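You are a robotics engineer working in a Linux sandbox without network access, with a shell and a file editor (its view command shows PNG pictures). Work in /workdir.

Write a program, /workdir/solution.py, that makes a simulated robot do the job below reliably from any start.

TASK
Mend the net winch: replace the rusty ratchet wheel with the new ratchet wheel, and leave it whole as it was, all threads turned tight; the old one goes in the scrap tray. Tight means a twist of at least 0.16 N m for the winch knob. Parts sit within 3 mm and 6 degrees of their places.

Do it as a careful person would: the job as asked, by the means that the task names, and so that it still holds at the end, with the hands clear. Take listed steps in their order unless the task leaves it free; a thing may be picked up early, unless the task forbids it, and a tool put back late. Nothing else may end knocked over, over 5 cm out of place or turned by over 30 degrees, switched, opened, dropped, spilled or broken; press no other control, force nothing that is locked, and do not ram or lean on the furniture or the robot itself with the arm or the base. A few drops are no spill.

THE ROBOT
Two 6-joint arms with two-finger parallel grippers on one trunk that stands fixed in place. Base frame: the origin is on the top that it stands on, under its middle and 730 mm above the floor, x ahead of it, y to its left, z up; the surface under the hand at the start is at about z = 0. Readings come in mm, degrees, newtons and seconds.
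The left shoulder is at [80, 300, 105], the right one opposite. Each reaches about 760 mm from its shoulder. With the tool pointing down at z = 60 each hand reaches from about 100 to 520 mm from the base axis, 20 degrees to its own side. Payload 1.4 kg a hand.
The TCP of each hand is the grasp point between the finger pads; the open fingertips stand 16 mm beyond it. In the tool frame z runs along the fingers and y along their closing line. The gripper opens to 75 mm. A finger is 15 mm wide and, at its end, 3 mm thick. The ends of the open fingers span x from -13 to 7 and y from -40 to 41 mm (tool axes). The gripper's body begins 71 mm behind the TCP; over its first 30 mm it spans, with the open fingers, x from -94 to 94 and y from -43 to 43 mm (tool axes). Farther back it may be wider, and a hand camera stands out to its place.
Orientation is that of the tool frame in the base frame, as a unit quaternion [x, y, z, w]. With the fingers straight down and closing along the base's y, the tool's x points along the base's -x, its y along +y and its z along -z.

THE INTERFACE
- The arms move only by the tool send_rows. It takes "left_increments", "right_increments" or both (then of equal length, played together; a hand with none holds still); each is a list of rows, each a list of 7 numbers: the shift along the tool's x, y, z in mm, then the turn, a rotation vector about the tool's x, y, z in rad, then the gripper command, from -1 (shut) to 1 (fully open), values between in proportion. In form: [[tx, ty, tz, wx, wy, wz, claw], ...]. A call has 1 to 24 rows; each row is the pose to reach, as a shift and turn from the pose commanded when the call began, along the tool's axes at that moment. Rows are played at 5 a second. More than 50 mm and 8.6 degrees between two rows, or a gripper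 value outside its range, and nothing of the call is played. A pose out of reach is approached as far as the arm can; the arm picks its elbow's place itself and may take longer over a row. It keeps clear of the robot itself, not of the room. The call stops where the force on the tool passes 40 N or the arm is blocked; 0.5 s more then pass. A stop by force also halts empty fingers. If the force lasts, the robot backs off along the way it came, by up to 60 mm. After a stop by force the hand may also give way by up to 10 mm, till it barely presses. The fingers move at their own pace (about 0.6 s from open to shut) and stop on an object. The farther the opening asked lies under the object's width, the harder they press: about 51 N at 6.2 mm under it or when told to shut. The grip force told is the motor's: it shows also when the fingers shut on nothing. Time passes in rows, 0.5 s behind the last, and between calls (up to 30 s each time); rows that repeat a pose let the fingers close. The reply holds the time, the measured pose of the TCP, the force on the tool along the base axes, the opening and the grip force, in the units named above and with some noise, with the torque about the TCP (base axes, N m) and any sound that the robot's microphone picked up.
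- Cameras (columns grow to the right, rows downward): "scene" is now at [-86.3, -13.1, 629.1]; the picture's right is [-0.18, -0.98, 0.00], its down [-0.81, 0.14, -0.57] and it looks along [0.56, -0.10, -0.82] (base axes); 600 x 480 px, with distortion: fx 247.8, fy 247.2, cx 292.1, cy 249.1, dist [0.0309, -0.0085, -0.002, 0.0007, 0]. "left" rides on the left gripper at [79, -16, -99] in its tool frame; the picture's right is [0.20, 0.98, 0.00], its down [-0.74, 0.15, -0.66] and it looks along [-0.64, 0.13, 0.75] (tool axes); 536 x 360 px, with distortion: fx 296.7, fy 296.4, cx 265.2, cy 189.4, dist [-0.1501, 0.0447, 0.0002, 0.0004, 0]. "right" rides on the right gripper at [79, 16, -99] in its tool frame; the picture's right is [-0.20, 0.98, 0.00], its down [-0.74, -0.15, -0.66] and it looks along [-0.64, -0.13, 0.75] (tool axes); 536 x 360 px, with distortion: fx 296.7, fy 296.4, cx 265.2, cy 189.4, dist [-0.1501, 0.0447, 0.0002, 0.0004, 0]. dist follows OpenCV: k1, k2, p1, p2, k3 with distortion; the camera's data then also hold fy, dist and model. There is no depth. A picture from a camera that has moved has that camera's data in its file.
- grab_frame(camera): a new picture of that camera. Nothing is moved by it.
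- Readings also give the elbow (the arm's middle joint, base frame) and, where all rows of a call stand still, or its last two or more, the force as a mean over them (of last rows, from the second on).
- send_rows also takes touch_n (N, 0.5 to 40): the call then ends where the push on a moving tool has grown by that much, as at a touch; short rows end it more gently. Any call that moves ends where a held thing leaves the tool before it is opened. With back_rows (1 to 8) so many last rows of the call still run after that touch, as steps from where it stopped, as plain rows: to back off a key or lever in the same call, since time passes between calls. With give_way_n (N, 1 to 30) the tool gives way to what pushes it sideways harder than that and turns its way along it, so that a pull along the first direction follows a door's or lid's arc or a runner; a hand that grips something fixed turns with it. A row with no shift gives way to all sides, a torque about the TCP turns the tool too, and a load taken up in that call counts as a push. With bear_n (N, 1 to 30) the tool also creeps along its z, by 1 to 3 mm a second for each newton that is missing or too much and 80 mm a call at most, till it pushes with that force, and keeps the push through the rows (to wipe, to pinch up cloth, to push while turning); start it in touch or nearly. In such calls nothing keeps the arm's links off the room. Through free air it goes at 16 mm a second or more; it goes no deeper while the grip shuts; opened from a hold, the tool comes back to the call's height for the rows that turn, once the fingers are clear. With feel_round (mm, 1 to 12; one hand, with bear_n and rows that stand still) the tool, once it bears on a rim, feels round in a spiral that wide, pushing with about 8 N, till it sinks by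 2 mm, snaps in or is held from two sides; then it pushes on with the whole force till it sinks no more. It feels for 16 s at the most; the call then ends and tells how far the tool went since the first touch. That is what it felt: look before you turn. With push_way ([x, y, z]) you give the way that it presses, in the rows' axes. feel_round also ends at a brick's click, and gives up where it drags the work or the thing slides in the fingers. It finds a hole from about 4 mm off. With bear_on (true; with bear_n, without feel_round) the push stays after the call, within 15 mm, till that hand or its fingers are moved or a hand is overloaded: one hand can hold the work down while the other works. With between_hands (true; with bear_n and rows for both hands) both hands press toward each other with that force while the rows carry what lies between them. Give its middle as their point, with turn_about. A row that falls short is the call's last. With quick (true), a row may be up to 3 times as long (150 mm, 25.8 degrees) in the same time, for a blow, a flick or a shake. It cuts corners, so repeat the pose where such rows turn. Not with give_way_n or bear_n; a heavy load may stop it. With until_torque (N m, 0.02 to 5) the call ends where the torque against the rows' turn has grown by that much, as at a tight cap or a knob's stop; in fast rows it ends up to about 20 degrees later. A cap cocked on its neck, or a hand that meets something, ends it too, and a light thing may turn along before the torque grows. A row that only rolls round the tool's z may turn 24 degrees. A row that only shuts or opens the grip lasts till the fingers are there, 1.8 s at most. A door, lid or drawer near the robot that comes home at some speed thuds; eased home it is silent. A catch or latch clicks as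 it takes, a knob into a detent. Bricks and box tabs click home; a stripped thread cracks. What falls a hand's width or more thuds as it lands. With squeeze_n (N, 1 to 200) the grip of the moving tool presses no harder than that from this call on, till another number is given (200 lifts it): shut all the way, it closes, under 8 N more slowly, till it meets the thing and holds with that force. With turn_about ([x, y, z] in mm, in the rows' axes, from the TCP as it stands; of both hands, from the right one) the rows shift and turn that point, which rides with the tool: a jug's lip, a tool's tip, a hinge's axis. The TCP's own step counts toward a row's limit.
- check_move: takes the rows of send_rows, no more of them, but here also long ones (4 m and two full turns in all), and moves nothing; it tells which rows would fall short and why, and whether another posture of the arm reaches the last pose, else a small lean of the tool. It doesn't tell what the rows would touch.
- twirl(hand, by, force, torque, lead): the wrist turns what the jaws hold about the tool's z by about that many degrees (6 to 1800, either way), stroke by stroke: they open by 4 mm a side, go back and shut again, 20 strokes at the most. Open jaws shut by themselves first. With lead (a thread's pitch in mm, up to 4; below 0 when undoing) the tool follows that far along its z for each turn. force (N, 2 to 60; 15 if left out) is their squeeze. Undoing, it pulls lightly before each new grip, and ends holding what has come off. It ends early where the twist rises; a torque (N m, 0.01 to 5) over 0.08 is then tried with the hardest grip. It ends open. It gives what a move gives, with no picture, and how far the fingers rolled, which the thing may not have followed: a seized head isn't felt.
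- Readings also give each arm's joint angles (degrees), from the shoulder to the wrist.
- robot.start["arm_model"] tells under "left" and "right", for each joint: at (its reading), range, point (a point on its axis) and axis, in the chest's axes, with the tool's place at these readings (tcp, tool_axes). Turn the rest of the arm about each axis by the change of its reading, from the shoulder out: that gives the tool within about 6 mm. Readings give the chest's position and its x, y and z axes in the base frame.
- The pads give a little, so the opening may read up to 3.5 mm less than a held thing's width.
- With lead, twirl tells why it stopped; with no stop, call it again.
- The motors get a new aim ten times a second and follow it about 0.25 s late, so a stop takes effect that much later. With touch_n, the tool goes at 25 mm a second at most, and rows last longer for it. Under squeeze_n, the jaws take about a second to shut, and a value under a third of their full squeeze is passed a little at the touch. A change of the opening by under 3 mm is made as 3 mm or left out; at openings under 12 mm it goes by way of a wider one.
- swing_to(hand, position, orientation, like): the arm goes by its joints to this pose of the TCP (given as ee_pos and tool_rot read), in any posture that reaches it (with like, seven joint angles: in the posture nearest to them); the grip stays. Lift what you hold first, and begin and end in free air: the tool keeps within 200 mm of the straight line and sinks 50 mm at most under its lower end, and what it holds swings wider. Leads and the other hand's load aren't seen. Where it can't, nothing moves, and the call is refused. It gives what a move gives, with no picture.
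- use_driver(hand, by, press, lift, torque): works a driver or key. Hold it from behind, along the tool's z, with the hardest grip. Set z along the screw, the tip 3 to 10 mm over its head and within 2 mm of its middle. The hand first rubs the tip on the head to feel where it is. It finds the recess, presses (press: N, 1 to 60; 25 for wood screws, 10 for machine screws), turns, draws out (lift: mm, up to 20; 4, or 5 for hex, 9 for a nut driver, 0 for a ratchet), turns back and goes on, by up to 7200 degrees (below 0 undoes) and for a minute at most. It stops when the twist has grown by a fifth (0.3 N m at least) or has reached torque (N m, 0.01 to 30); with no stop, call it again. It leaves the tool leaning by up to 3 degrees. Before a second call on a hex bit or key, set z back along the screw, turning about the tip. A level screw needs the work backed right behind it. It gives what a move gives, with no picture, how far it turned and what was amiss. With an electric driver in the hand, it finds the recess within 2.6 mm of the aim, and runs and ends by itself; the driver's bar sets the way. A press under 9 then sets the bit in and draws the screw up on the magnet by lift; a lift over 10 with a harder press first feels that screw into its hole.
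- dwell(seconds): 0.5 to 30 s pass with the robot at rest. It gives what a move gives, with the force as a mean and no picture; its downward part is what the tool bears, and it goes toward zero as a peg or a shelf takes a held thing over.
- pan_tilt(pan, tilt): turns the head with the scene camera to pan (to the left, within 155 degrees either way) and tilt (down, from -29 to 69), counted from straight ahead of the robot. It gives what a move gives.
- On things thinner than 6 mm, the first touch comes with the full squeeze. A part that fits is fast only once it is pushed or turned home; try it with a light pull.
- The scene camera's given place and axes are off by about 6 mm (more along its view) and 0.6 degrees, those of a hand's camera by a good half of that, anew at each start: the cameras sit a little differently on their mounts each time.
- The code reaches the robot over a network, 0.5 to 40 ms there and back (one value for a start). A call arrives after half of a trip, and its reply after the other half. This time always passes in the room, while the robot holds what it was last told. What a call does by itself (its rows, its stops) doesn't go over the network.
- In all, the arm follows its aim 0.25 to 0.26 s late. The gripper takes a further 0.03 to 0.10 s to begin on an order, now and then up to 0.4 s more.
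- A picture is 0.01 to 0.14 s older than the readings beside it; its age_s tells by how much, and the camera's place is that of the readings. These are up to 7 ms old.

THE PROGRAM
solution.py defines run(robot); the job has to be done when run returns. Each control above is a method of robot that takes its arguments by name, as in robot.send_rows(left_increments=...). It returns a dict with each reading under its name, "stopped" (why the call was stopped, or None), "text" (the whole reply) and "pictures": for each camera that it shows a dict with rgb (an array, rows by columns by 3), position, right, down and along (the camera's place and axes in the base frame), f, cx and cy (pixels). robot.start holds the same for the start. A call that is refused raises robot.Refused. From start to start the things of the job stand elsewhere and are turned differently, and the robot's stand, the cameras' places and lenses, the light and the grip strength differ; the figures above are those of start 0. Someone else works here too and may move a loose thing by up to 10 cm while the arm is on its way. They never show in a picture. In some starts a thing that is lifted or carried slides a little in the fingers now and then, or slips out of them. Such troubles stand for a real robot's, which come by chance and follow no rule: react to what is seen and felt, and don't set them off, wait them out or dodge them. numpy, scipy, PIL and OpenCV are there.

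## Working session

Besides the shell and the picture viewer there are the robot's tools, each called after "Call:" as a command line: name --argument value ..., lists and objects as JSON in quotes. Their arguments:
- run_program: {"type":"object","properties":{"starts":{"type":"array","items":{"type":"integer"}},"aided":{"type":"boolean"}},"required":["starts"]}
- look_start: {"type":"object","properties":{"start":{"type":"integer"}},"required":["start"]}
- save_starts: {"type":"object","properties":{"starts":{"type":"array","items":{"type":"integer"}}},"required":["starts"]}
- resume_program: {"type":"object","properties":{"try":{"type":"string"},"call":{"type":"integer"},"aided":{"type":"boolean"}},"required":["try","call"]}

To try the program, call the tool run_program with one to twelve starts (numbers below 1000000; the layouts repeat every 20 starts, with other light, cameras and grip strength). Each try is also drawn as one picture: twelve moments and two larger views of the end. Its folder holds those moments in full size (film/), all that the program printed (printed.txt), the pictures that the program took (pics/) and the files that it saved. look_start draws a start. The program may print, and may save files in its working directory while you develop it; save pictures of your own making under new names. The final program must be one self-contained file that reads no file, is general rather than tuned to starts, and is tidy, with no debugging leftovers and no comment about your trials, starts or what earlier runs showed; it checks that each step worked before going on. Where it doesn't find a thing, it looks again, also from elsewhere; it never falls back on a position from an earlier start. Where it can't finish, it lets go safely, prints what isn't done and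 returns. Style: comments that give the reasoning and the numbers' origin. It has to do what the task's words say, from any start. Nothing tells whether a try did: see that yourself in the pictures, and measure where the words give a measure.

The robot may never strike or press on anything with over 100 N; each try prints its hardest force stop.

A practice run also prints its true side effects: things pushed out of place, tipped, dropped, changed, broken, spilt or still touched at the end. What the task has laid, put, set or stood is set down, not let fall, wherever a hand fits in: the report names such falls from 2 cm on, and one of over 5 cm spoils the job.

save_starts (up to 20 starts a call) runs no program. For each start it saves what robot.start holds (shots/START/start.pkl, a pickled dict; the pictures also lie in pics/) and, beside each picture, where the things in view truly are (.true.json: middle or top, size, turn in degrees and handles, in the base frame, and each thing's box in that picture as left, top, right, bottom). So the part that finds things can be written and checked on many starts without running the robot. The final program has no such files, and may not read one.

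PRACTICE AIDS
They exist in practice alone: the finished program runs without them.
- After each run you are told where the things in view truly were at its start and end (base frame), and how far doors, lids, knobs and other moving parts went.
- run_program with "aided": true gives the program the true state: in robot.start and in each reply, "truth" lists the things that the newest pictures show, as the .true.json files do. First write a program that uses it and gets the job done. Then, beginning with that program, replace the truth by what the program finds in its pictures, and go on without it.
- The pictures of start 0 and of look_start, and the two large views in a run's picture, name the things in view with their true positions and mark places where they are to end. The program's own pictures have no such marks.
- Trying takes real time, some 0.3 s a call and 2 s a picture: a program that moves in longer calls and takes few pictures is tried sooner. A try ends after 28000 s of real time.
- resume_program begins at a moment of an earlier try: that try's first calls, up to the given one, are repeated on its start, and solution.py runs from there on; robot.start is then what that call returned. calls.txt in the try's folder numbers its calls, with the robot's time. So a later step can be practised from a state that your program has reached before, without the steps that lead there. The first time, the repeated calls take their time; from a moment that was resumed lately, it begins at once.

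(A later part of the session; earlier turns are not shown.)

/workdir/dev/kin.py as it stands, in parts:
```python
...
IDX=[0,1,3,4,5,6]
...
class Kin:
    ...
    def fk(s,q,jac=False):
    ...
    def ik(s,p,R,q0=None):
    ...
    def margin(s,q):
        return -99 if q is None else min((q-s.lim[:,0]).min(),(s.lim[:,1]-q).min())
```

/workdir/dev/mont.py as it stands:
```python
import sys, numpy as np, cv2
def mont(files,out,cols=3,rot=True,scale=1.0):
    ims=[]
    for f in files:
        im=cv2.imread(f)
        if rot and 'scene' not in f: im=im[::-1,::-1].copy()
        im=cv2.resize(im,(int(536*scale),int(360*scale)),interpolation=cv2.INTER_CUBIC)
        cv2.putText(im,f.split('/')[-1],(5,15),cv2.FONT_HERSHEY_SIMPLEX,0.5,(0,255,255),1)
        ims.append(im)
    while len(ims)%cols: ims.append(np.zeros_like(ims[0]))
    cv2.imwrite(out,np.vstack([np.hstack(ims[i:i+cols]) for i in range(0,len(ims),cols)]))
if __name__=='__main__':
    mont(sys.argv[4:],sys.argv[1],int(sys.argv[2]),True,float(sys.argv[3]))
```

View /workdir/pics/m.png

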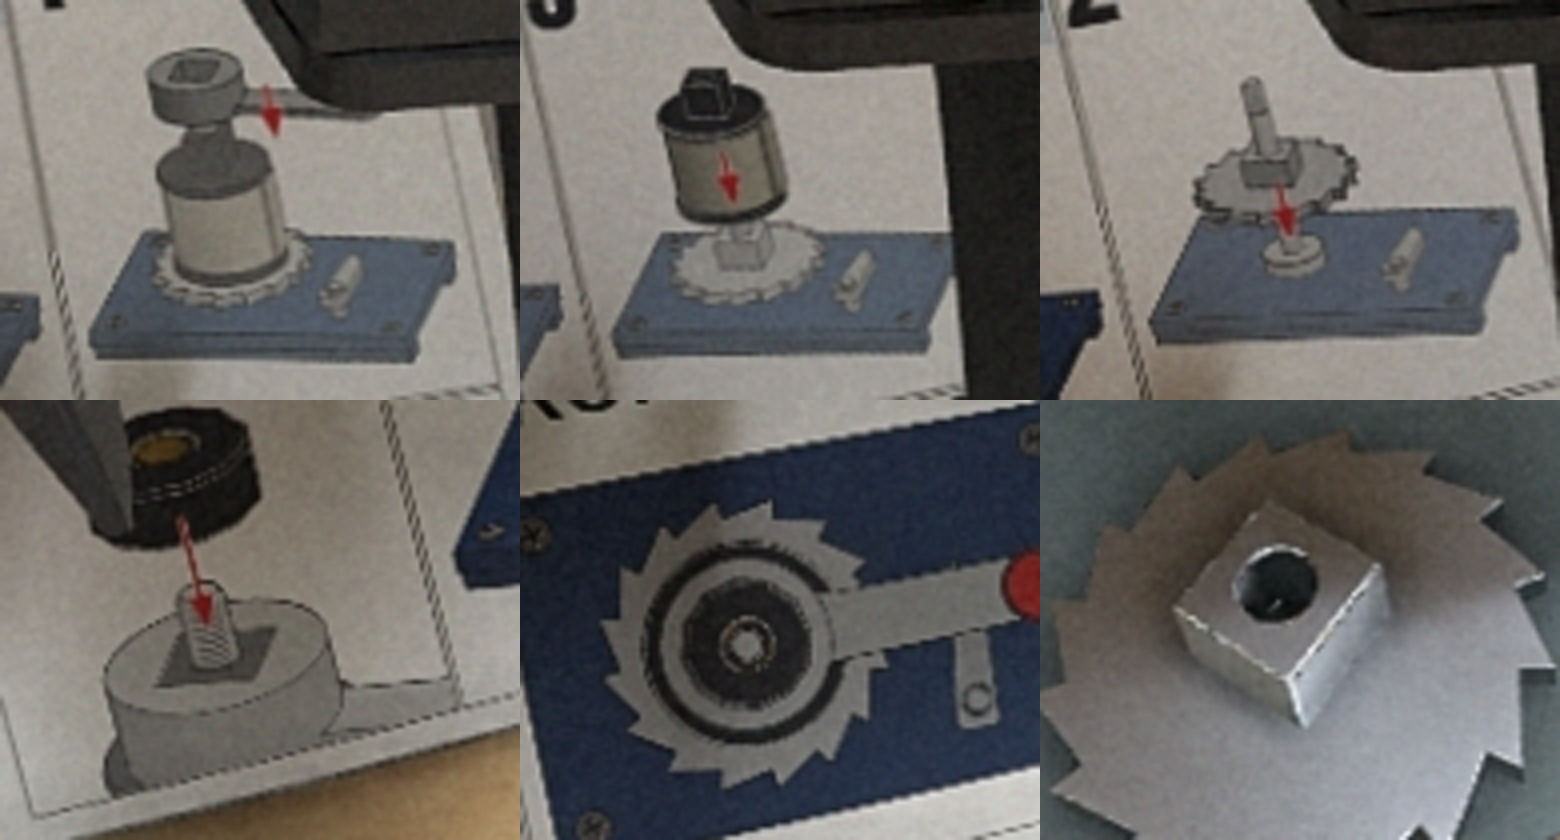

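```bash
cd /workdir; cat > dev/base.py <<'EOF'
import numpy as np, cv2, pickle, time, os, sys
from scipy.spatial.transform import Rotation as Rot
sys.path.insert(0,'/workdir/dev')
from kin import *
np.set_printoptions(suppress=True, linewidth=200)
DOWN = np.array([[-1.,0,0],[0,1,0],[0,0,-1]])
def rz(d): return Rot.from_euler('z', d, degrees=True).as_matrix()
def ry(d): return Rot.from_euler('y', d, degrees=True).as_matrix()
def rx(d): return Rot.from_euler('x', d, degrees=True).as_matrix()
def ori(yaw,tilt): return rz(yaw)@ry(-tilt)@DOWN
def rv(R): return np.degrees(Rot.from_matrix(R).as_rotvec())
LOG=[]
class Arm:
    def __init__(s, robot, side):
        s.robot, s.side = robot, side
        s.K=Kin(pickle.load(open('/workdir/shots/0/start.pkl','rb')),side)
        s.read(robot.start)
        s.cp, s.cR = s.p.copy(), s.R.copy()
        s.claw = s.opening/37.5-1 if robot.start[side+'_grip_force']<3 else -1.
        s.claw=min(s.claw,1.)
    def radial(s,p): return np.degrees(np.arctan2(p[1]-s.K.pt[0][1],p[0]-s.K.pt[0][0]))
    def read(s, r):
        s.last = r
        s.p = np.array(r[s.side+'_ee_pos'], float)
        s.R = Rot.from_quat(r[s.side+'_tool_rot']).as_matrix()
        s.F = np.array(r[s.side+'_force'], float)
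        s.T = np.array(r[s.side+'_wrist_torque'], float)
        s.opening = r[s.side+'_opening']; s.grip=r[s.side+'_grip_force']
        s.q = np.array(r[s.side+'_joint angles'])[IDX]
    def rows(s, poses, **kw):
        rows=[]
        for p,R,c in poses:
            rows.append([*map(float, s.cR.T@(p-s.cp)), *map(float, Rot.from_matrix(s.cR.T@R).as_rotvec()), float(c)])
        r = s.robot.send_rows(**{s.side+'_increments': rows}, **kw)
        s.cp, s.cR, s.claw = poses[-1][0].copy(), poses[-1][1].copy(), poses[-1][2]
        s.read(r)
        s.extra(r)
        if r['stopped']:
            print('STOPPED', r['stopped']); s.cp,s.cR=s.p.copy(),s.R.copy()
        LOG.append(('rows', s.side, s.cp.copy(), s.cR.copy(), kw, {k:v for k,v in r.items()}))
        return r
    def extra(s,r):
        for k,v in r.items():
            if k not in s.robot.start and 'allow a turn' not in k and k not in('truth',): print('   NOTE',k,':',v)
    def show(s,tag=''):
        qc=s.K.ik(s.cp,s.cR,s.q)
        print(tag,s.side,'p',s.p.round(1),'err',(s.p-s.cp).round(1),'rot',rv(s.R@s.cR.T).round(1),'F',s.F,'T',s.T,'q',s.q,'dq',None if qc is None else (s.q-qc).round(2),'open',s.opening,s.grip)
    def move(s, p, R=None, claw=None, step=30., astep=7., hold=1, quiet=False, **kw):
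        p=np.array(p,float); R = s.cR if R is None else R; claw = s.claw if claw is None else claw
        p0,R0=s.cp.copy(),s.cR.copy()
        w=Rot.from_matrix(R0.T@R).as_rotvec()
        n=max(1,int(np.ceil(max(np.linalg.norm(p-p0)/step, np.degrees(np.linalg.norm(w))/astep))))
        poses=[(p0+(p-p0)*k/n, R0@Rot.from_rotvec(w*k/n).as_matrix(), claw) for k in range(1,n+1)]
        q=s.q
        for a,b,_ in poses:
            q=s.K.ik(a,b,q)
            if s.K.margin(q)<0: raise RuntimeError('unreachable %s %s'%(a,q))
        poses+= [poses[-1]]*hold
        for i in range(0,len(poses),24):
            r=s.rows(poses[i:i+24], **kw)
            if r['stopped']: break
        if not quiet: s.show()
        return r
    def swing(s,p,R):
        r=s.robot.swing_to(hand=s.side,position=[float(x) for x in p],orientation=[float(x) for x in Rot.from_matrix(R).as_quat()])
        s.cp,s.cR=np.array(p,float),R.copy(); s.read(r); s.extra(r); s.show('swing')
        LOG.append(('swing', s.side, s.cp.copy(), s.cR.copy(), {}, {k:v for k,v in r.items()}))
    def grab(s, cam=None):
        cam=cam or s.side
        r=s.robot.grab_frame(camera=cam)
        r=dict(r); r['state']={k:v for k,v in s.last.items() if k not in('pictures','text','truth')}
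        LOG.append(('grab', cam, s.cp.copy(), s.cR.copy(), {}, r))
        return r
def save():
    pickle.dump(LOG, open('log.pkl','wb'))
def truth(r,name):
    for t in r['truth']:
        if t['name']==name: return t
EOF
cat > dev/e2.py <<'EOF'
def run(robot):
    R=Arm(robot,'right'); L=Arm(robot,'left')
    try:
        w=np.array(truth(robot.start,'winch knob')['centre'])
        for A in (R,L):
            home=A.cp.copy()
            y=A.radial(w); u=rz(y)@[1,0,0]
            A.move(A.cp,hold=2)
            A.move([340,A.cp[1],190],ori(0,20))
            for back,z,tilt,dy in ((60,170,12,0),(60,150,5,0),(110,150,10,0),(110,130,0,0),(130,130,25,0),(130,100,20,0),(120,150,15,35),(120,150,15,-35),(20,170,20,0),(0,180,30,0)):
                p=w-back*(rz(y+dy)@[1,0,0]); p[2]=z
                A.move(p,ori(y+dy,tilt),hold=2); A.grab()
            # joint-level deadband
            p=w-80*u; p[2]=160
            A.move(p,ori(y,15),hold=2)
            q0=A.K.ik(A.cp,A.cR,A.q)
            for k in (3,0,-3,0,0.5,1,1.5,2,2.5,3,0):
                p1,R1=A.K.fk(q0+k*np.array([1,1,1,1,1,1])*np.array([.5,.5,.5,1,1,1]))
                A.move(p1,R1,hold=2)
                if k==0: A.grab()
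            A.swing(p,ori(y,15))
            A.move(A.cp,hold=2)
            A.move([340,home[1],190],ori(0,20))
    finally:
        save()
EOF
cat dev/base.py dev/e2.py > solution.py
```

```text
(no output)
```

Call:
run_program --starts '[0]' --aided true

```text
start 0: the program ran to its end; ended at 79 s after 80 calls; force stops 0; side effects: none; picture: runs/004_start0/film.png
truly, at the start (base frame, mm): winch plate middle [287.0, -66.0, 71.0], turned -100.0 degrees; new ratchet wheel middle [230.0, -341.0, 21.0], turned -134.0 degrees; strap drum middle [290.0, -46.0, 77.0], turned -100.0 degrees; winch crank middle [284.0, -81.0, 117.0], turned -100.0 degrees; winch knob middle [290.0, -46.0, 122.0], turned -100.0 degrees; rusty ratchet wheel middle [290.0, -46.0, 45.0], turned -100.0 degrees; winch scrap top [283.0, 124.0, 15.0], turned -89.0 degrees; blue lead middle [383.0, 370.0, 3.0]; yellow lead middle [383.0, 430.0, 3.0]; blue plug middle [213.0, 354.0, 7.0], turned 90.0 degrees; winch repair board middle [337.0, -120.0, 5.0], turned -89.0 degrees; blue plug middle [213.0, 386.0, 7.0], turned 90.0 degrees; red lead middle [383.0, 490.0, 3.0]; scrap tray middle [283.0, 124.0, 25.0], turned -89.0 degrees; winch leaflet middle [623.0, -134.0, 133.0], turned -89.0 degrees; red plug middle [213.0, 506.0, 7.0], turned 90.0 degrees
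truly, at the end (base frame, mm): winch plate middle [287.0, -66.0, 71.0], turned -100.0 degrees; new ratchet wheel middle [230.0, -341.0, 21.0], turned -134.0 degrees; strap drum middle [290.0, -46.0, 77.0], turned -100.0 degrees; winch crank middle [284.0, -81.0, 117.0], turned -100.0 degrees; winch knob middle [290.0, -46.0, 122.0], turned -100.0 degrees; rusty ratchet wheel middle [290.0, -46.0, 45.0], turned -100.0 degrees; winch scrap top [283.0, 124.0, 15.0], turned -89.0 degrees; blue lead middle [383.0, 370.0, 3.0]; blue plug middle [213.0, 354.0, 7.0], turned 90.0 degrees; blue plug middle [213.0, 386.0, 7.0], turned 90.0 degrees; yellow lead middle [383.0, 430.0, 3.0]; yellow plug middle [213.0, 414.0, 7.0], turned 90.0 degrees; scrap tray middle [283.0, 124.0, 25.0], turned -89.0 degrees; winch repair board middle [337.0, -120.0, 5.0], turned -89.0 degrees; yellow plug middle [213.0, 446.0, 7.0], turned 90.0 degrees; red lead middle [383.0, 490.0, 3.0]
q [56.3  9.6 84.4 69.8 89.7 -0.3] dq [-0.33 -0.83 -0.66 -0.72 -0.8  -0.8 ] open 75.0 0.1
   NOTE left_mean force : [0.52, 0.95, 1.28]
   NOTE right_mean force : [-3.04, 1.2, -3.06]
 left p [244.6  22.3 162. ] err [ 2.6 -2.6  7.3] rot [-1.8 -0.7 -0.2] F [0.5 0.5 0.5] T [-0.07 -0.01 -0.08] q [56.6  9.8 84.7 70.6 90.5  0.5] dq [-0.28 -0.88 -0.61 -0.42 -0.5  -0.5 ] open 75.0 0.0
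   NOTE left_mean force : [0.13, 0.02, 1.66]
   NOTE right_mean force : [-2.67, 0.98, -2.99]
 left p [242.5  23.8 159.4] err [ 2.4 -3.2  7.2] rot [-2.  -0.6 -0.5] F [1.7 0.7 1.8] T [-0.1  -0.01 -0.04] q [56.8 10.1 84.9 71.  90.7  0.8] dq [-0.33 -0.83 -0.66 -0.52 -0.8  -0.7 ] open 75.0 0.0
   NOTE left_mean force : [0.93, 0.28, 1.8]
   NOTE right_mean force : [-2.71, 1.21, -3.06]
 left p [240.7  26.2 155.5] err [ 2.4 -3.   5.8] rot [-1.6 -0.3 -0.4] F [ 1.5 -1.1  1.2] T [-0.03  0.   -0.04] q [57.  10.6 85.1 71.6 91.3  1.4] dq [-0.38 -0.58 -0.71 -0.42 -0.7  -0.6 ] open 75.0 0.1
   NOTE left_mean force : [0.93, -0.29, 1.79]
   NOTE right_mean force : [-2.54, 1.18, -2.86]
 left p [239.1  28.  153.9] err [ 2.6 -3.5  6.6] rot [-1.9 -0.5 -0.7] F [0.6 0.  2.3] T [-0.06  0.03 -0.06] q [57.3 10.6 85.5 71.9 91.8  1.7] dq [-0.33 -0.83 -0.56 -0.62 -0.7  -0.8 ] open 75.0 0.0
   NOTE left_mean force : [0.35, 0.27, 1.54]
   NOTE right_mean force : [-2.87, 0.99, -2.91]
 left p [237.   30.3 152.6] err [ 2.3 -3.4  7.6] rot [-2.1 -0.7 -0.5] F [0.7 0.  0.4] T [-0.06 -0.03 -0.04] q [57.6 10.7 85.7 72.4 92.4  2.4] dq [-0.28 -0.98 -0.61 -0.62 -0.6  -0.6 ] open 75.0 0.0
   NOTE left_mean force : [-0.71, 0.54, -1.65]
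   NOTE right_mean force : [-2.69, 1.43, -3.24]
 left p [242.8  24.9 153.1] err [-2.9  4.3 -6.9] rot [1.9 0.7 0.5] F [-1.6 -0.7 -2.6] T [0.07 0.   0.01] q [56.6 10.7 85.6 70.7 90.6  0.6] dq [0.22 0.52 0.79 0.68 0.6  0.6 ] open 75.0 0.0
swing left p [242.9  24.7 153.1] err [-2.8  4.1 -6.9] rot [1.9 0.7 0.5] F [-1.1 -0.2 -1.8] T [0.03 0.   0.07] q [56.6 10.7 85.6 70.6 90.5  0.6] dq [0.22 0.52 0.79 0.58 0.5  0.6 ] open 75.0 0.0
   NOTE left_mean force : [-0.84, -0.05, -1.78]
   NOTE right_mean force : [-2.92, 1.2, -2.95]
 left p [242.9  24.7 153.1] err [-2.8  4.1 -6.9] rot [1.9 0.7 0.5] F [-0.5  0.3 -2.1] T [0.04 0.   0.07] q [56.6 10.7 85.6 70.6 90.5  0.6] dq [0.22 0.52 0.79 0.58 0.5  0.6 ] open 75.0 0.1
 left p [338.3 295.5 188.3] err [-1.7  1.3 -1.7] rot [ 0.7 -0.   0.8] F [-4.  -1.  -3.1] T [ 0.01 -0.04  0.07] q [ 1.4 -6.  95.6 70.2 91.4  1.9] dq [ 0.13 -0.58  0.85 -0.48  0.97  0.7 ] open 75.0 0.1
```

```bash
cd /workdir; grep -v NOTE runs/004_start0/printed.txt | sed 's/open.*//' | head -52; python3 dev/mont.py pics/m.png 4 0.75 $(ls runs/004_start0/pics/*.png | grep -v /000_)
```

```text
 right p [ 398.9 -294.3  126.8] err [0. 0. 0.] rot [0. 0. 0.] F [ 1.  -0.6  0.9] T [ 0.01 -0.01  0.02] q [ 0.6 26.4 71.9 83.  89.4  0.8] dq [ 0.05  0.03  0.06 -0.04 -0.01  0.03] 
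 right p [ 338.3 -296.   191.3] err [-1.7 -1.7  1.3] rot [0.3 0.4 0.1] F [ 2.3 -0.9  2.5] T [0.06 0.09 0.07] q [ 0.7 -5.3 94.3 71.4 89.9  0.6] dq [-0.5   0.1  -0.42  0.71 -0.51 -0.53] 
 right p [249.6 -92.9 169.4] err [-0.1 -2.4 -0.6] rot [ 0.1 -0.5 -0.3] F [-3.1 -3.8 -3.3] T [ 0.03 -0.04  0.03] q [47.7  0.8 92.8 73.9 90.3  0.1] dq [-0.1  -0.86  1.02 -0.66  0.31  0.11] 
 right p [249.8 -92.3 148.7] err [ 0.1 -1.8 -1.3] rot [-0.2 -0.5 -0.3] F [-2.7 -2.1 -2.3] T [ 0.   -0.07 -0.02] q [47.8  7.  91.1 76.7 90.5  0.2] dq [-0.   -0.57  0.91 -0.54  0.5   0.21] 
 right p [ 217.4 -130.4  152. ] err [ 1.3 -2.9  2. ] rot [-0.4  0.3  0. ] F [1.9 1.1 2.6] T [-0.07  0.04  0.05] q [ 47.2  -7.7 104.7  73.5  90.   -0.5] dq [-0.6   0.21 -0.68  0.96  0.01 -0.48] 
 right p [ 215.9 -131.1  127.4] err [-0.2 -3.6 -2.6] rot [-0.1 -0.4  0.1] F [-2.2 -3.7 -3.5] T [-0.01 -0.08  0.02] q [ 47.6   0.2 103.8  75.8  90.4  -0.2] dq [-0.2  -0.78  1.29 -0.71  0.4  -0.19] 
 right p [ 202.  -143.9  132.7] err [-0.7 -1.6  2.7] rot [-0.   0.4  0.1] F [3.1 0.7 1.9] T [-0.03  0.04  0.07] q [ 47.3 -27.  124.1  58.2  89.4  -0.5] dq [-0.49 -0.02 -0.73  1.04 -0.59 -0.48] 
 right p [ 201.8 -144.3  102. ] err [-0.9 -2.   2. ] rot [-0.2  0.   0.1] F [ 0.3 -0.5  1.1] T [-0.06  0.03  0.  ] q [ 47.7 -22.8 127.8  55.   90.   -0.3] dq [-0.1  -0.51 -0.19  0.7   0.01 -0.28] 
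 right p [ 273.8 -166.   147.9] err [-1.2 -0.9 -2.1] rot [-0.1 -0.4 -0.3] F [-3.3 -1.4 -3.7] T [ 0.   -0.05 -0.03] q [ 32.2  -7.1 105.   72.2  78.8 -49.4] dq [ 0.22 -0.69  1.09 -0.69  0.38  0.46] 
 right p [172.7 -74.  147.8] err [-0.3 -1.4 -2.2] rot [0.7 0.4 0.3] F [-0.2 -4.2 -2.9] T [0.09 0.02 0.07] q [ 63.1  -7.1 105.   72.  100.8  49.3] dq [-0.52 -0.69  1.08 -0.89 -0.77 -0.53] 
 right p [270.6 -66.2 168. ] err [-6.  -5.4 -2. ] rot [-1.   0.3 -0.4] F [-2.9 -2.5 -2.5] T [-0.1   0.04 -0.08] q [48.2  2.  92.5 66.5 90.7  0.7] dq [ 0.4  -0.87  1.2   0.66  0.71  0.71] 
 right p [288.4 -45.4 177.7] err [-1.6  0.6 -2.3] rot [-0.7  0.7 -0. ] F [2.  3.8 2.8] T [-0.03  0.11 -0.02] q [48.1 -1.1 95.6 56.4 90.1  0.4] dq [ 0.3   0.67 -0.55  0.78  0.11  0.41] 
 right p [ 241.8 -102.3  159.5] err [ 5.5  3.  -0.5] rot [ 0.1 -0.8  0.2] F [1.8 3.5 2.7] T [ 0.04 -0.07  0.  ] q [ 47.7  -5.2 101.   68.5  90.4  -0.5] dq [-0.1   0.59 -0.41 -0.88  0.41 -0.49] 
 right p [ 228.7 -116.1  151.5] err [3.9 1.8 4.6] rot [ 1.6 -1.   0.2] F [ 2.1 -1.1  0.9] T [ 0.09 -0.01  0.04] q [ 48.7  -5.1 102.5  71.7  92.5   2.3] dq [-0.6  -0.81 -0.41 -0.68 -0.49 -0.69] 
 right p [ 231.9 -110.9  152.1] err [-4.4 -5.6 -7.9] rot [-2.1  1.6 -0. ] F [-1.5  2.  -2.5] T [-0.06  0.03 -0.06] q [ 47.9  -5.  102.3  70.4  90.3   0.1] dq [0.1  0.79 0.89 1.02 0.31 0.11] 
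 right p [243.8 -98.2 168.5] err [-4.1 -4.4 -7.2] rot [-2.   1.4 -0.4] F [-1.1  2.  -3. ] T [-0.05  0.03 -0.05] q [ 46.6  -6.7 100.7  67.4  87.6  -2.5] dq [0.3  0.59 0.79 1.02 0.61 0.51] 
 right p [ 240.3 -103.   167.1] err [4.  2.3 7.1] rot [ 1.7 -1.3  0.2] F [ 0.8 -1.1  0.5] T [ 0.07 -0.03  0.03] q [ 47.4  -6.7 100.8  68.7  89.7  -0.5] dq [-0.4  -0.91 -0.61 -0.68 -0.29 -0.49] 
 right p [ 238.5 -104.6  162.9] err [4.2 2.7 5.3] rot [ 1.6 -0.8  0.2] F [ 2.  -1.3  1.8] T [ 0.07 -0.05  0.06] q [ 47.5  -6.  100.9  69.3  89.8  -0.2] dq [-0.55 -0.46 -0.76 -0.58 -0.69 -0.69] 
 right p [ 235.8 -107.3  159.8] err [3.4 2.1 4.5] rot [ 1.5 -0.8  0.2] F [ 0.8 -2.1  1.1] T [ 0.05 -0.02  0.02] q [ 47.8  -6.  101.6  69.7  90.4   0.5] dq [-0.5  -0.71 -0.31 -0.68 -0.59 -0.49] 
 right p [ 234.1 -108.7  158.5] err [3.6 2.8 5.4] rot [ 1.7 -0.9  0.3] F [ 0.5 -1.5  0.3] T [ 0.04 -0.05  0.05] q [ 48.1  -5.7 101.7  70.2  91.    0.9] dq [-0.45 -0.66 -0.46 -0.68 -0.49 -0.59] 
 right p [ 232.1 -110.2  156. ] err [3.5 3.4 5. ] rot [ 1.7 -1.   0.3] F [ 0.7 -0.6  1.9] T [ 0.04 -0.06  0.03] q [ 48.5  -5.5 101.9  70.6  91.4   1.5] dq [-0.3  -0.71 -0.51 -0.78 -0.59 -0.49] 
 right p [ 230.3 -112.9  153.7] err [3.6 2.8 4.8] rot [ 1.7 -0.7  0.4] F [ 1.2 -1.1  1.4] T [0.07 0.02 0.  ] q [ 48.6  -5.  101.9  71.3  91.7   1.8] dq [-0.45 -0.46 -0.76 -0.58 -0.79 -0.69] 
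 right p [ 228.4 -114.7  151.8] err [3.6 3.2 4.9] rot [ 1.8 -1.   0.1] F [-0.3 -1.4  1.8] T [0.06 0.05 0.07] q [ 48.9  -5.1 102.4  71.6  92.5   2.6] dq [-0.4  -0.81 -0.51 -0.78 -0.49 -0.39] 
 right p [ 231.8 -109.7  152.4] err [-4.5 -4.4 -7.6] rot [-2.1  1.4 -0.3] F [-1.5  0.7 -2.4] T [-0.06  0.01 -0.01] q [ 48.2  -5.  102.3  70.2  90.5   0.5] dq [0.4  0.79 0.89 0.82 0.51 0.51] 
swing right p [ 231.9 -109.5  152.5] err [-4.4 -4.2 -7.5] rot [-2.1  1.4 -0.2] F [-0.4  0.4 -3.2] T [-0.04  0.01  0.  ] q [ 48.2  -5.  102.3  70.2  90.5   0.4] dq [0.4  0.79 0.89 0.82 0.51 0.41] 
 right p [ 231.9 -109.5  152.5] err [-4.4 -4.2 -7.5] rot [-2.1  1.4 -0.2] F [-0.5  0.6 -2.1] T [-0.11  0.02 -0.04] q [ 48.2  -5.  102.3  70.2  90.5   0.4] dq [0.4  0.79 0.89 0.82 0.51 0.41] 
 right p [ 338.2 -294.7  187.2] err [-1.8 -0.4 -2.8] rot [-0.5  0.3 -0.1] F [-2.2  1.9 -3.6] T [-0.06 -0.04 -0.05] q [ 1.5 -5.7 95.6 70.4 90.9  1.3] dq [ 0.3  -0.3   0.88 -0.29  0.49  0.17] 
 left p [397.1 294.1 119.5] err [ 0.  -0.1  0. ] rot [0. 0. 0.] F [-0.8 -0.4 -0.5] T [ 0.01  0.03 -0.01] q [ 0.6 25.3 75.  80.5 89.3  0.8] dq [ 0.05  0.01  0.01 -0.01 -0.    0.02] 
 left p [339.7 294.3 190.5] err [-0.3  0.1  0.5] rot [-0.4  0.5 -0.2] F [2.7 1.6 2.9] T [-0.02  0.04 -0.02] q [ 1.  -5.  94.2 71.3 89.9  0.8] dq [-0.27  0.42 -0.55  0.62 -0.53 -0.4 ] 
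 left p [257.5   6.6 171.5] err [0.7 2.6 1.5] rot [-0.3 -0.7  0.9] F [-3.7  5.6 -3.9] T [-0.01 -0.08  0.09] q [56.2 17.4 72.9 77.1 90.5  0.6] dq [-0.18 -1.    0.96 -0.56  0.5   0.6 ] 
 left p [257.6   6.1 149.1] err [ 0.8  2.1 -0.9] rot [ 0.4 -0.4  0.7] F [-3.1  4.1 -3.4] T [-0.02 -0.08  0.  ] q [56.3 24.5 68.4 82.1 90.6  0.5] dq [-0.08 -0.36  0.59 -0.23  0.6   0.5 ] 
 left p [231.2  46.1 150.9] err [2.1 0.5 0.9] rot [ 0.4 -0.1  0.7] F [ 1.9 -2.   2.2] T [0.04 0.01 0.02] q [56.2  8.4 88.8 73.2 90.4  0.4] dq [-0.18  0.45 -0.72  0.66  0.4   0.4 ] 
 left p [229.6  47.7 129.5] err [ 0.5  2.1 -0.5] rot [ 0.4 -0.5  0.4] F [-1.9  3.9 -3.1] T [ 0.   -0.05  0.03] q [56.4 16.7 84.3 79.  90.6  0.4] dq [ 0.02 -0.41  0.57 -0.15  0.6   0.4 ] 
 left p [218.6  63.2 130.2] err [0.6 0.9 0.2] rot [0.6 0.4 0.6] F [ 2.3 -2.3  1.4] T [0.07 0.05 0.06] q [ 56.2 -10.1 113.3  52.4  90.2   0.5] dq [-0.18  0.44 -0.63  0.79  0.2   0.5 ] 
 left p [217.8  63.4 104.4] err [-0.2  1.1  4.4] rot [-0.2 -0.2  0.7] F [ 0.6 -0.2  2.4] T [0.04 0.05 0.02] q [ 56.3  -6.3 115.2  50.8  90.3   0.6] dq [-0.08 -0.65 -0.37  0.72  0.3   0.6 ] 
 left p [176.6  -0.9 150.2] err [-1.7  1.3  0.2] rot [-0.6  0.1 -0.6] F [-0.9  5.2 -3.2] T [-0.06  0.03 -0.07] q [ 68.7   7.9  89.4  71.8 100.5  45.8] dq [ 0.01 -0.92  1.01 -0.69 -0.47 -0.52] 
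 left p [291.8  75.5 149.6] err [-1.1  1.5 -0.4] rot [ 0.  -0.6  0.5] F [-4.6  2.6 -2.5] T [-0.01 -0.08  0.05] q [ 44.3   8.   89.4  71.9  79.6 -45.7] dq [ 0.23 -0.83  1.03 -0.6   0.57  0.61] 
 left p [277.7 -25.9 171.4] err [-1.2  3.4  1.4] rot [-0.2  0.6 -0.9] F [-2.3  4.9 -3.9] T [-0.02  0.01 -0.09] q [56.  19.  71.6 69.5 89.1 -1. ] dq [-0.38 -0.73  0.67  0.15 -0.9  -1.  ] 
 left p [291.4 -45.3 175. ] err [ 1.4  0.7 -5. ] rot [ 0.8  0.8 -0.1] F [ 3.5 -4.9  2.7] T [ 0.04  0.07 -0.05] q [56.  15.4 77.5 58.1 89.5 -0.4] dq [-0.38  0.87 -0.44  0.57 -0.5  -0.4 ] 
 left p [249.5  17.3 156.7] err [ 3.8 -3.3 -3.3] rot [-0.1  0.2 -0.1] F [ 3.7 -4.2  2.5] T [-0.06 -0.01 -0.05] q [56.1 11.1 84.4 69.5 89.7 -0.4] dq [-0.28  0.92 -0.41 -0.52 -0.3  -0.4 ] 
 left p [236.3  29.6 149.4] err [ 1.6 -4.1  4.4] rot [-1.7 -0.5 -0.7] F [ 1.3 -1.4  2. ] T [-0.08  0.02 -0.05] q [57.8 11.1 85.9 72.3 92.5  2.3] dq [-0.08 -0.58 -0.41 -0.72 -0.5  -0.7 ] 
 left p [242.7  24.6 151.6] err [-3.   4.  -8.4] rot [2.3 1.  0.4] F [-0.3 -1.5 -1.5] T [0.09 0.   0.03] q [56.6 11.1 85.5 70.8 90.5  0.5] dq [0.22 0.92 0.69 0.78 0.5  0.5 ] 
 left p [254.3  13.2 167.2] err [ -2.7   4.5 -10.4] rot [2.4 1.3 0.5] F [-0.4  0.  -2.2] T [ 0.05 -0.01  0.09] q [55.   9.6 84.2 67.9 87.4 -2.5] dq [0.12 0.92 0.89 0.88 0.4  0.5 ] 
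 left p [248.1  16.4 166. ] err [ 2.4 -4.2  6. ] rot [-1.8 -0.8 -0.4] F [ 0.6 -1.8  2.5] T [-0.07  0.   -0.03] q [56.2  9.6 84.2 69.2 89.5 -0.4] dq [-0.18 -0.58 -0.61 -0.82 -0.5  -0.4 ] 
 left p [246.7  19.3 164.8] err [ 2.9 -3.4  7.5] rot [-2.1 -0.7 -0.6] F [ 0.9 -0.1  1.7] T [-0.08  0.   -0.09] q [56.3  9.6 84.4 69.8 89.7 -0.3] dq [-0.33 -0.83 -0.66 -0.72 -0.8  -0.8 ] 
 left p [244.6  22.3 162. ] err [ 2.6 -2.6  7.3] rot [-1.8 -0.7 -0.2] F [0.5 0.5 0.5] T [-0.07 -0.01 -0.08] q [56.6  9.8 84.7 70.6 90.5  0.5] dq [-0.28 -0.88 -0.61 -0.42 -0.5  -0.5 ] 
 left p [242.5  23.8 159.4] err [ 2.4 -3.2  7.2] rot [-2.  -0.6 -0.5] F [1.7 0.7 1.8] T [-0.1  -0.01 -0.04] q [56.8 10.1 84.9 71.  90.7  0.8] dq [-0.33 -0.83 -0.66 -0.52 -0.8  -0.7 ] 
 left p [240.7  26.2 155.5] err [ 2.4 -3.   5.8] rot [-1.6 -0.3 -0.4] F [ 1.5 -1.1  1.2] T [-0.03  0.   -0.04] q [57.  10.6 85.1 71.6 91.3  1.4] dq [-0.38 -0.58 -0.71 -0.42 -0.7  -0.6 ] 
 left p [239.1  28.  153.9] err [ 2.6 -3.5  6.6] rot [-1.9 -0.5 -0.7] F [0.6 0.  2.3] T [-0.06  0.03 -0.06] q [57.3 10.6 85.5 71.9 91.8  1.7] dq [-0.33 -0.83 -0.56 -0.62 -0.7  -0.8 ] 
 left p [237.   30.3 152.6] err [ 2.3 -3.4  7.6] rot [-2.1 -0.7 -0.5] F [0.7 0.  0.4] T [-0.06 -0.03 -0.04] q [57.6 10.7 85.7 72.4 92.4  2.4] dq [-0.28 -0.98 -0.61 -0.62 -0.6  -0.6 ] 
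 left p [242.8  24.9 153.1] err [-2.9  4.3 -6.9] rot [1.9 0.7 0.5] F [-1.6 -0.7 -2.6] T [0.07 0.   0.01] q [56.6 10.7 85.6 70.7 90.6  0.6] dq [0.22 0.52 0.79 0.68 0.6  0.6 ] 
swing left p [242.9  24.7 153.1] err [-2.8  4.1 -6.9] rot [1.9 0.7 0.5] F [-1.1 -0.2 -1.8] T [0.03 0.   0.07] q [56.6 10.7 85.6 70.6 90.5  0.6] dq [0.22 0.52 0.79 0.58 0.5  0.6 ] 
```

View /workdir/pics/m.png

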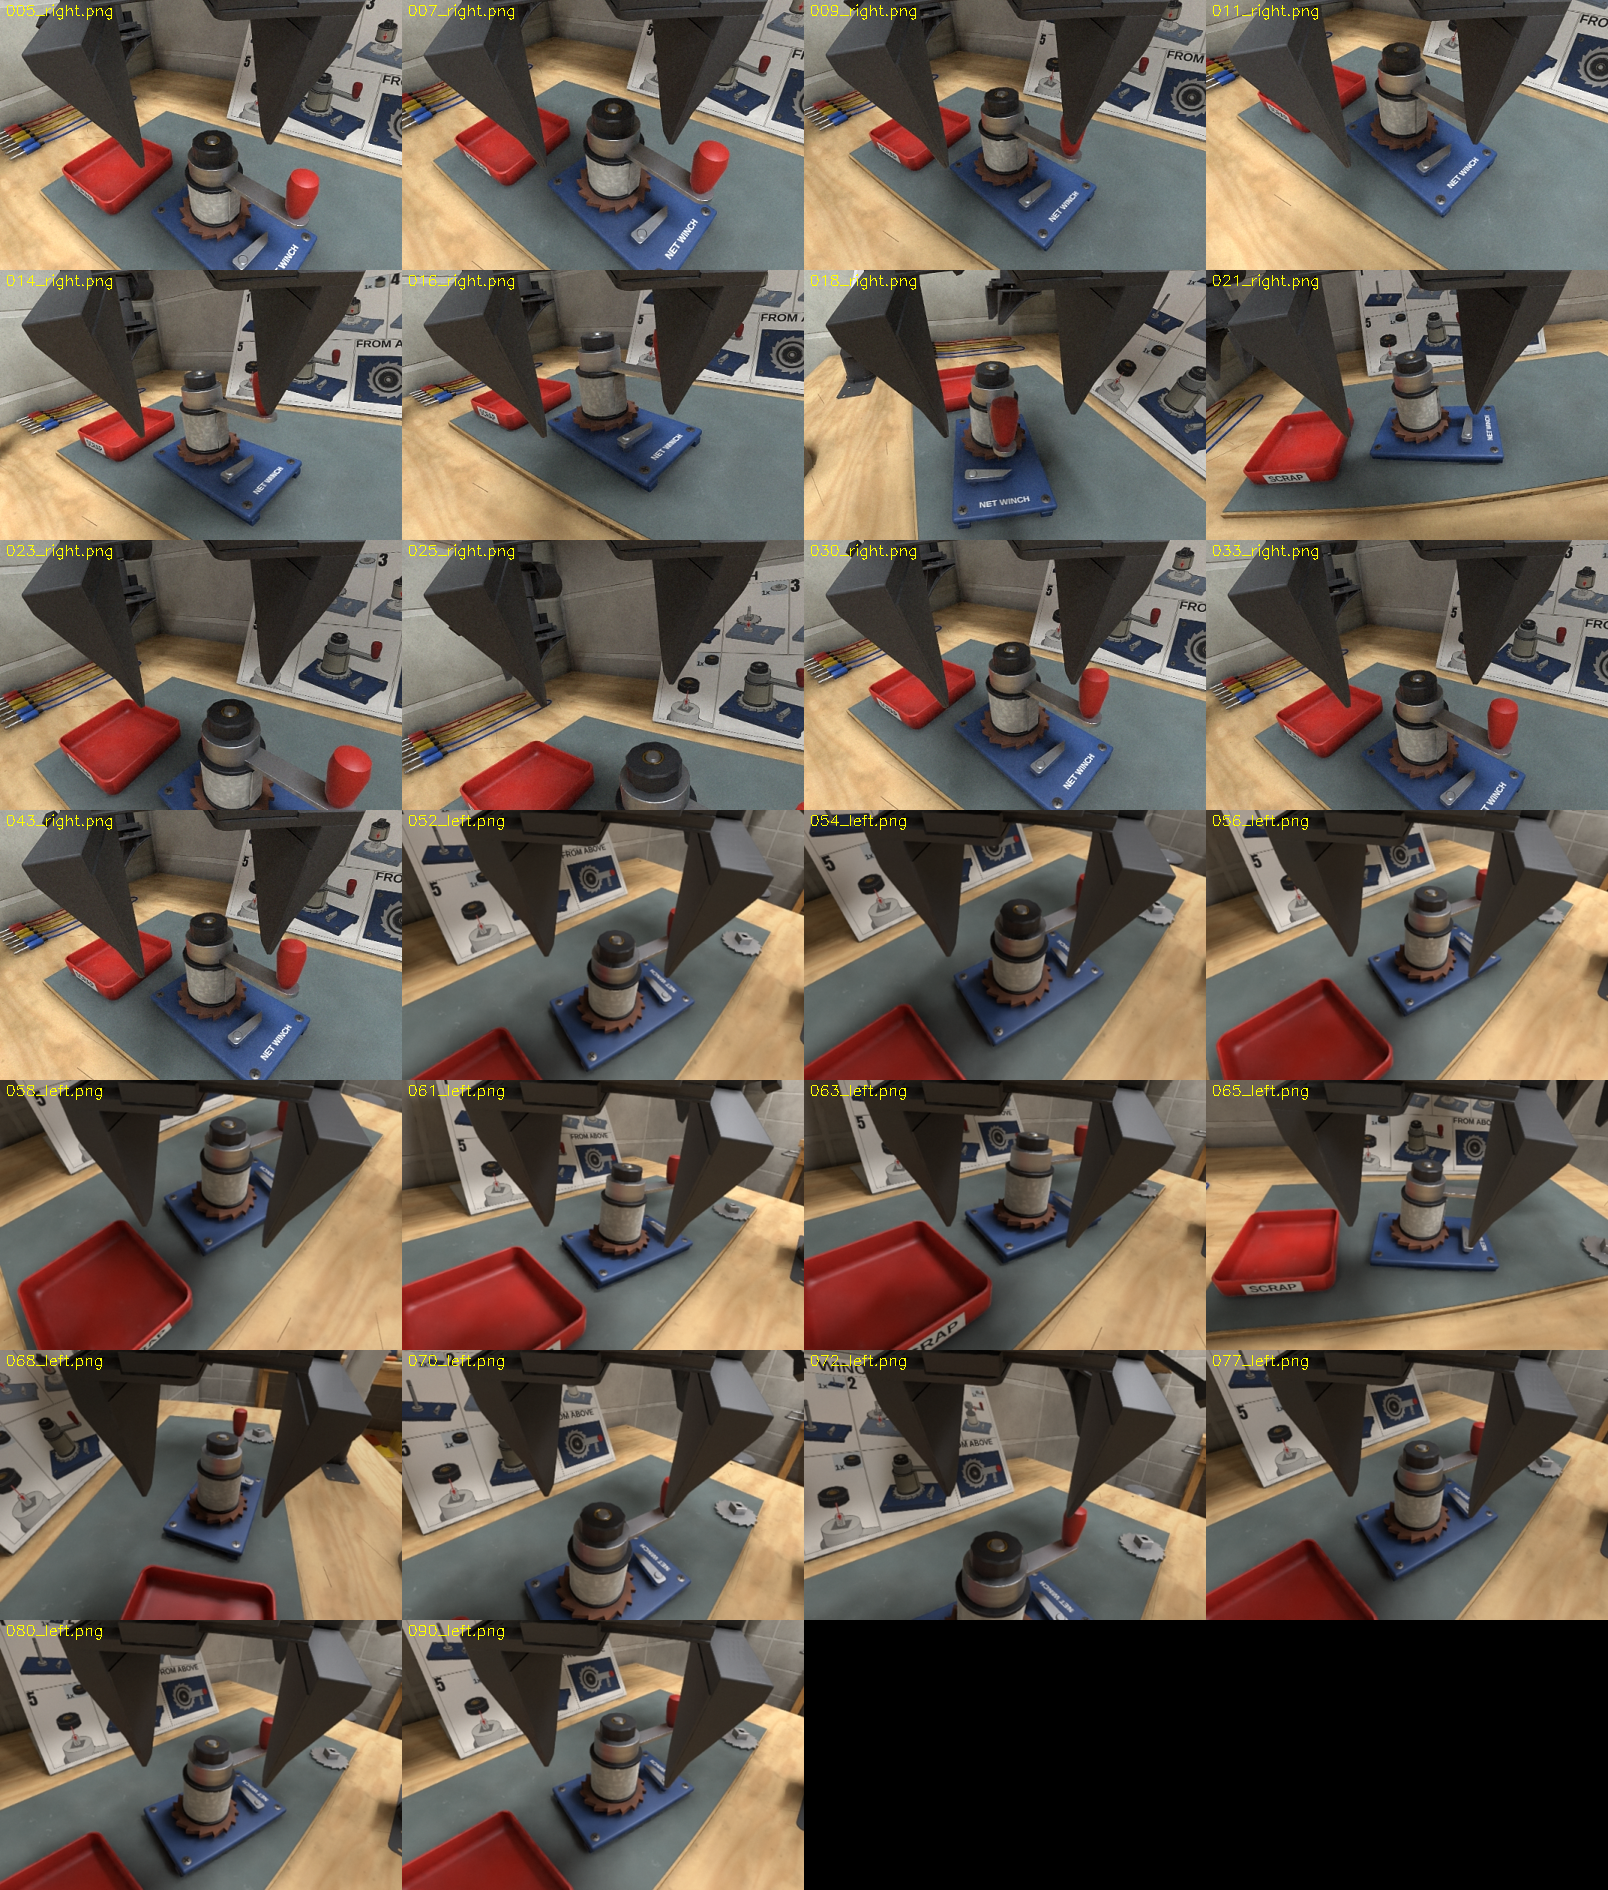

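```bash
cd /workdir; python3 -c "
import cv2,numpy as np
def c(f,x0,y0,x1,y1,s):
    im=cv2.imread('runs/004_start0/pics/'+f)[::-1,::-1][y0:y1,x0:x1]
    im=(255*(im/255.)**0.7).astype(np.uint8)
    return cv2.resize(im,None,fx=s,fy=s,interpolation=cv2.INTER_CUBIC)
a=np.hstack([c('011_right.png',170,45,400,300,3.6),c('007_right.png',190,105,450,360,3.6)])
b=np.hstack([c('016_right.png',185,70,415,300,3.6),c('018_right.png',140,115,400,345,3.6)])
cv2.imwrite('pics/m.png',np.vstack([a,b]))
"
```

```text
(no output)
```

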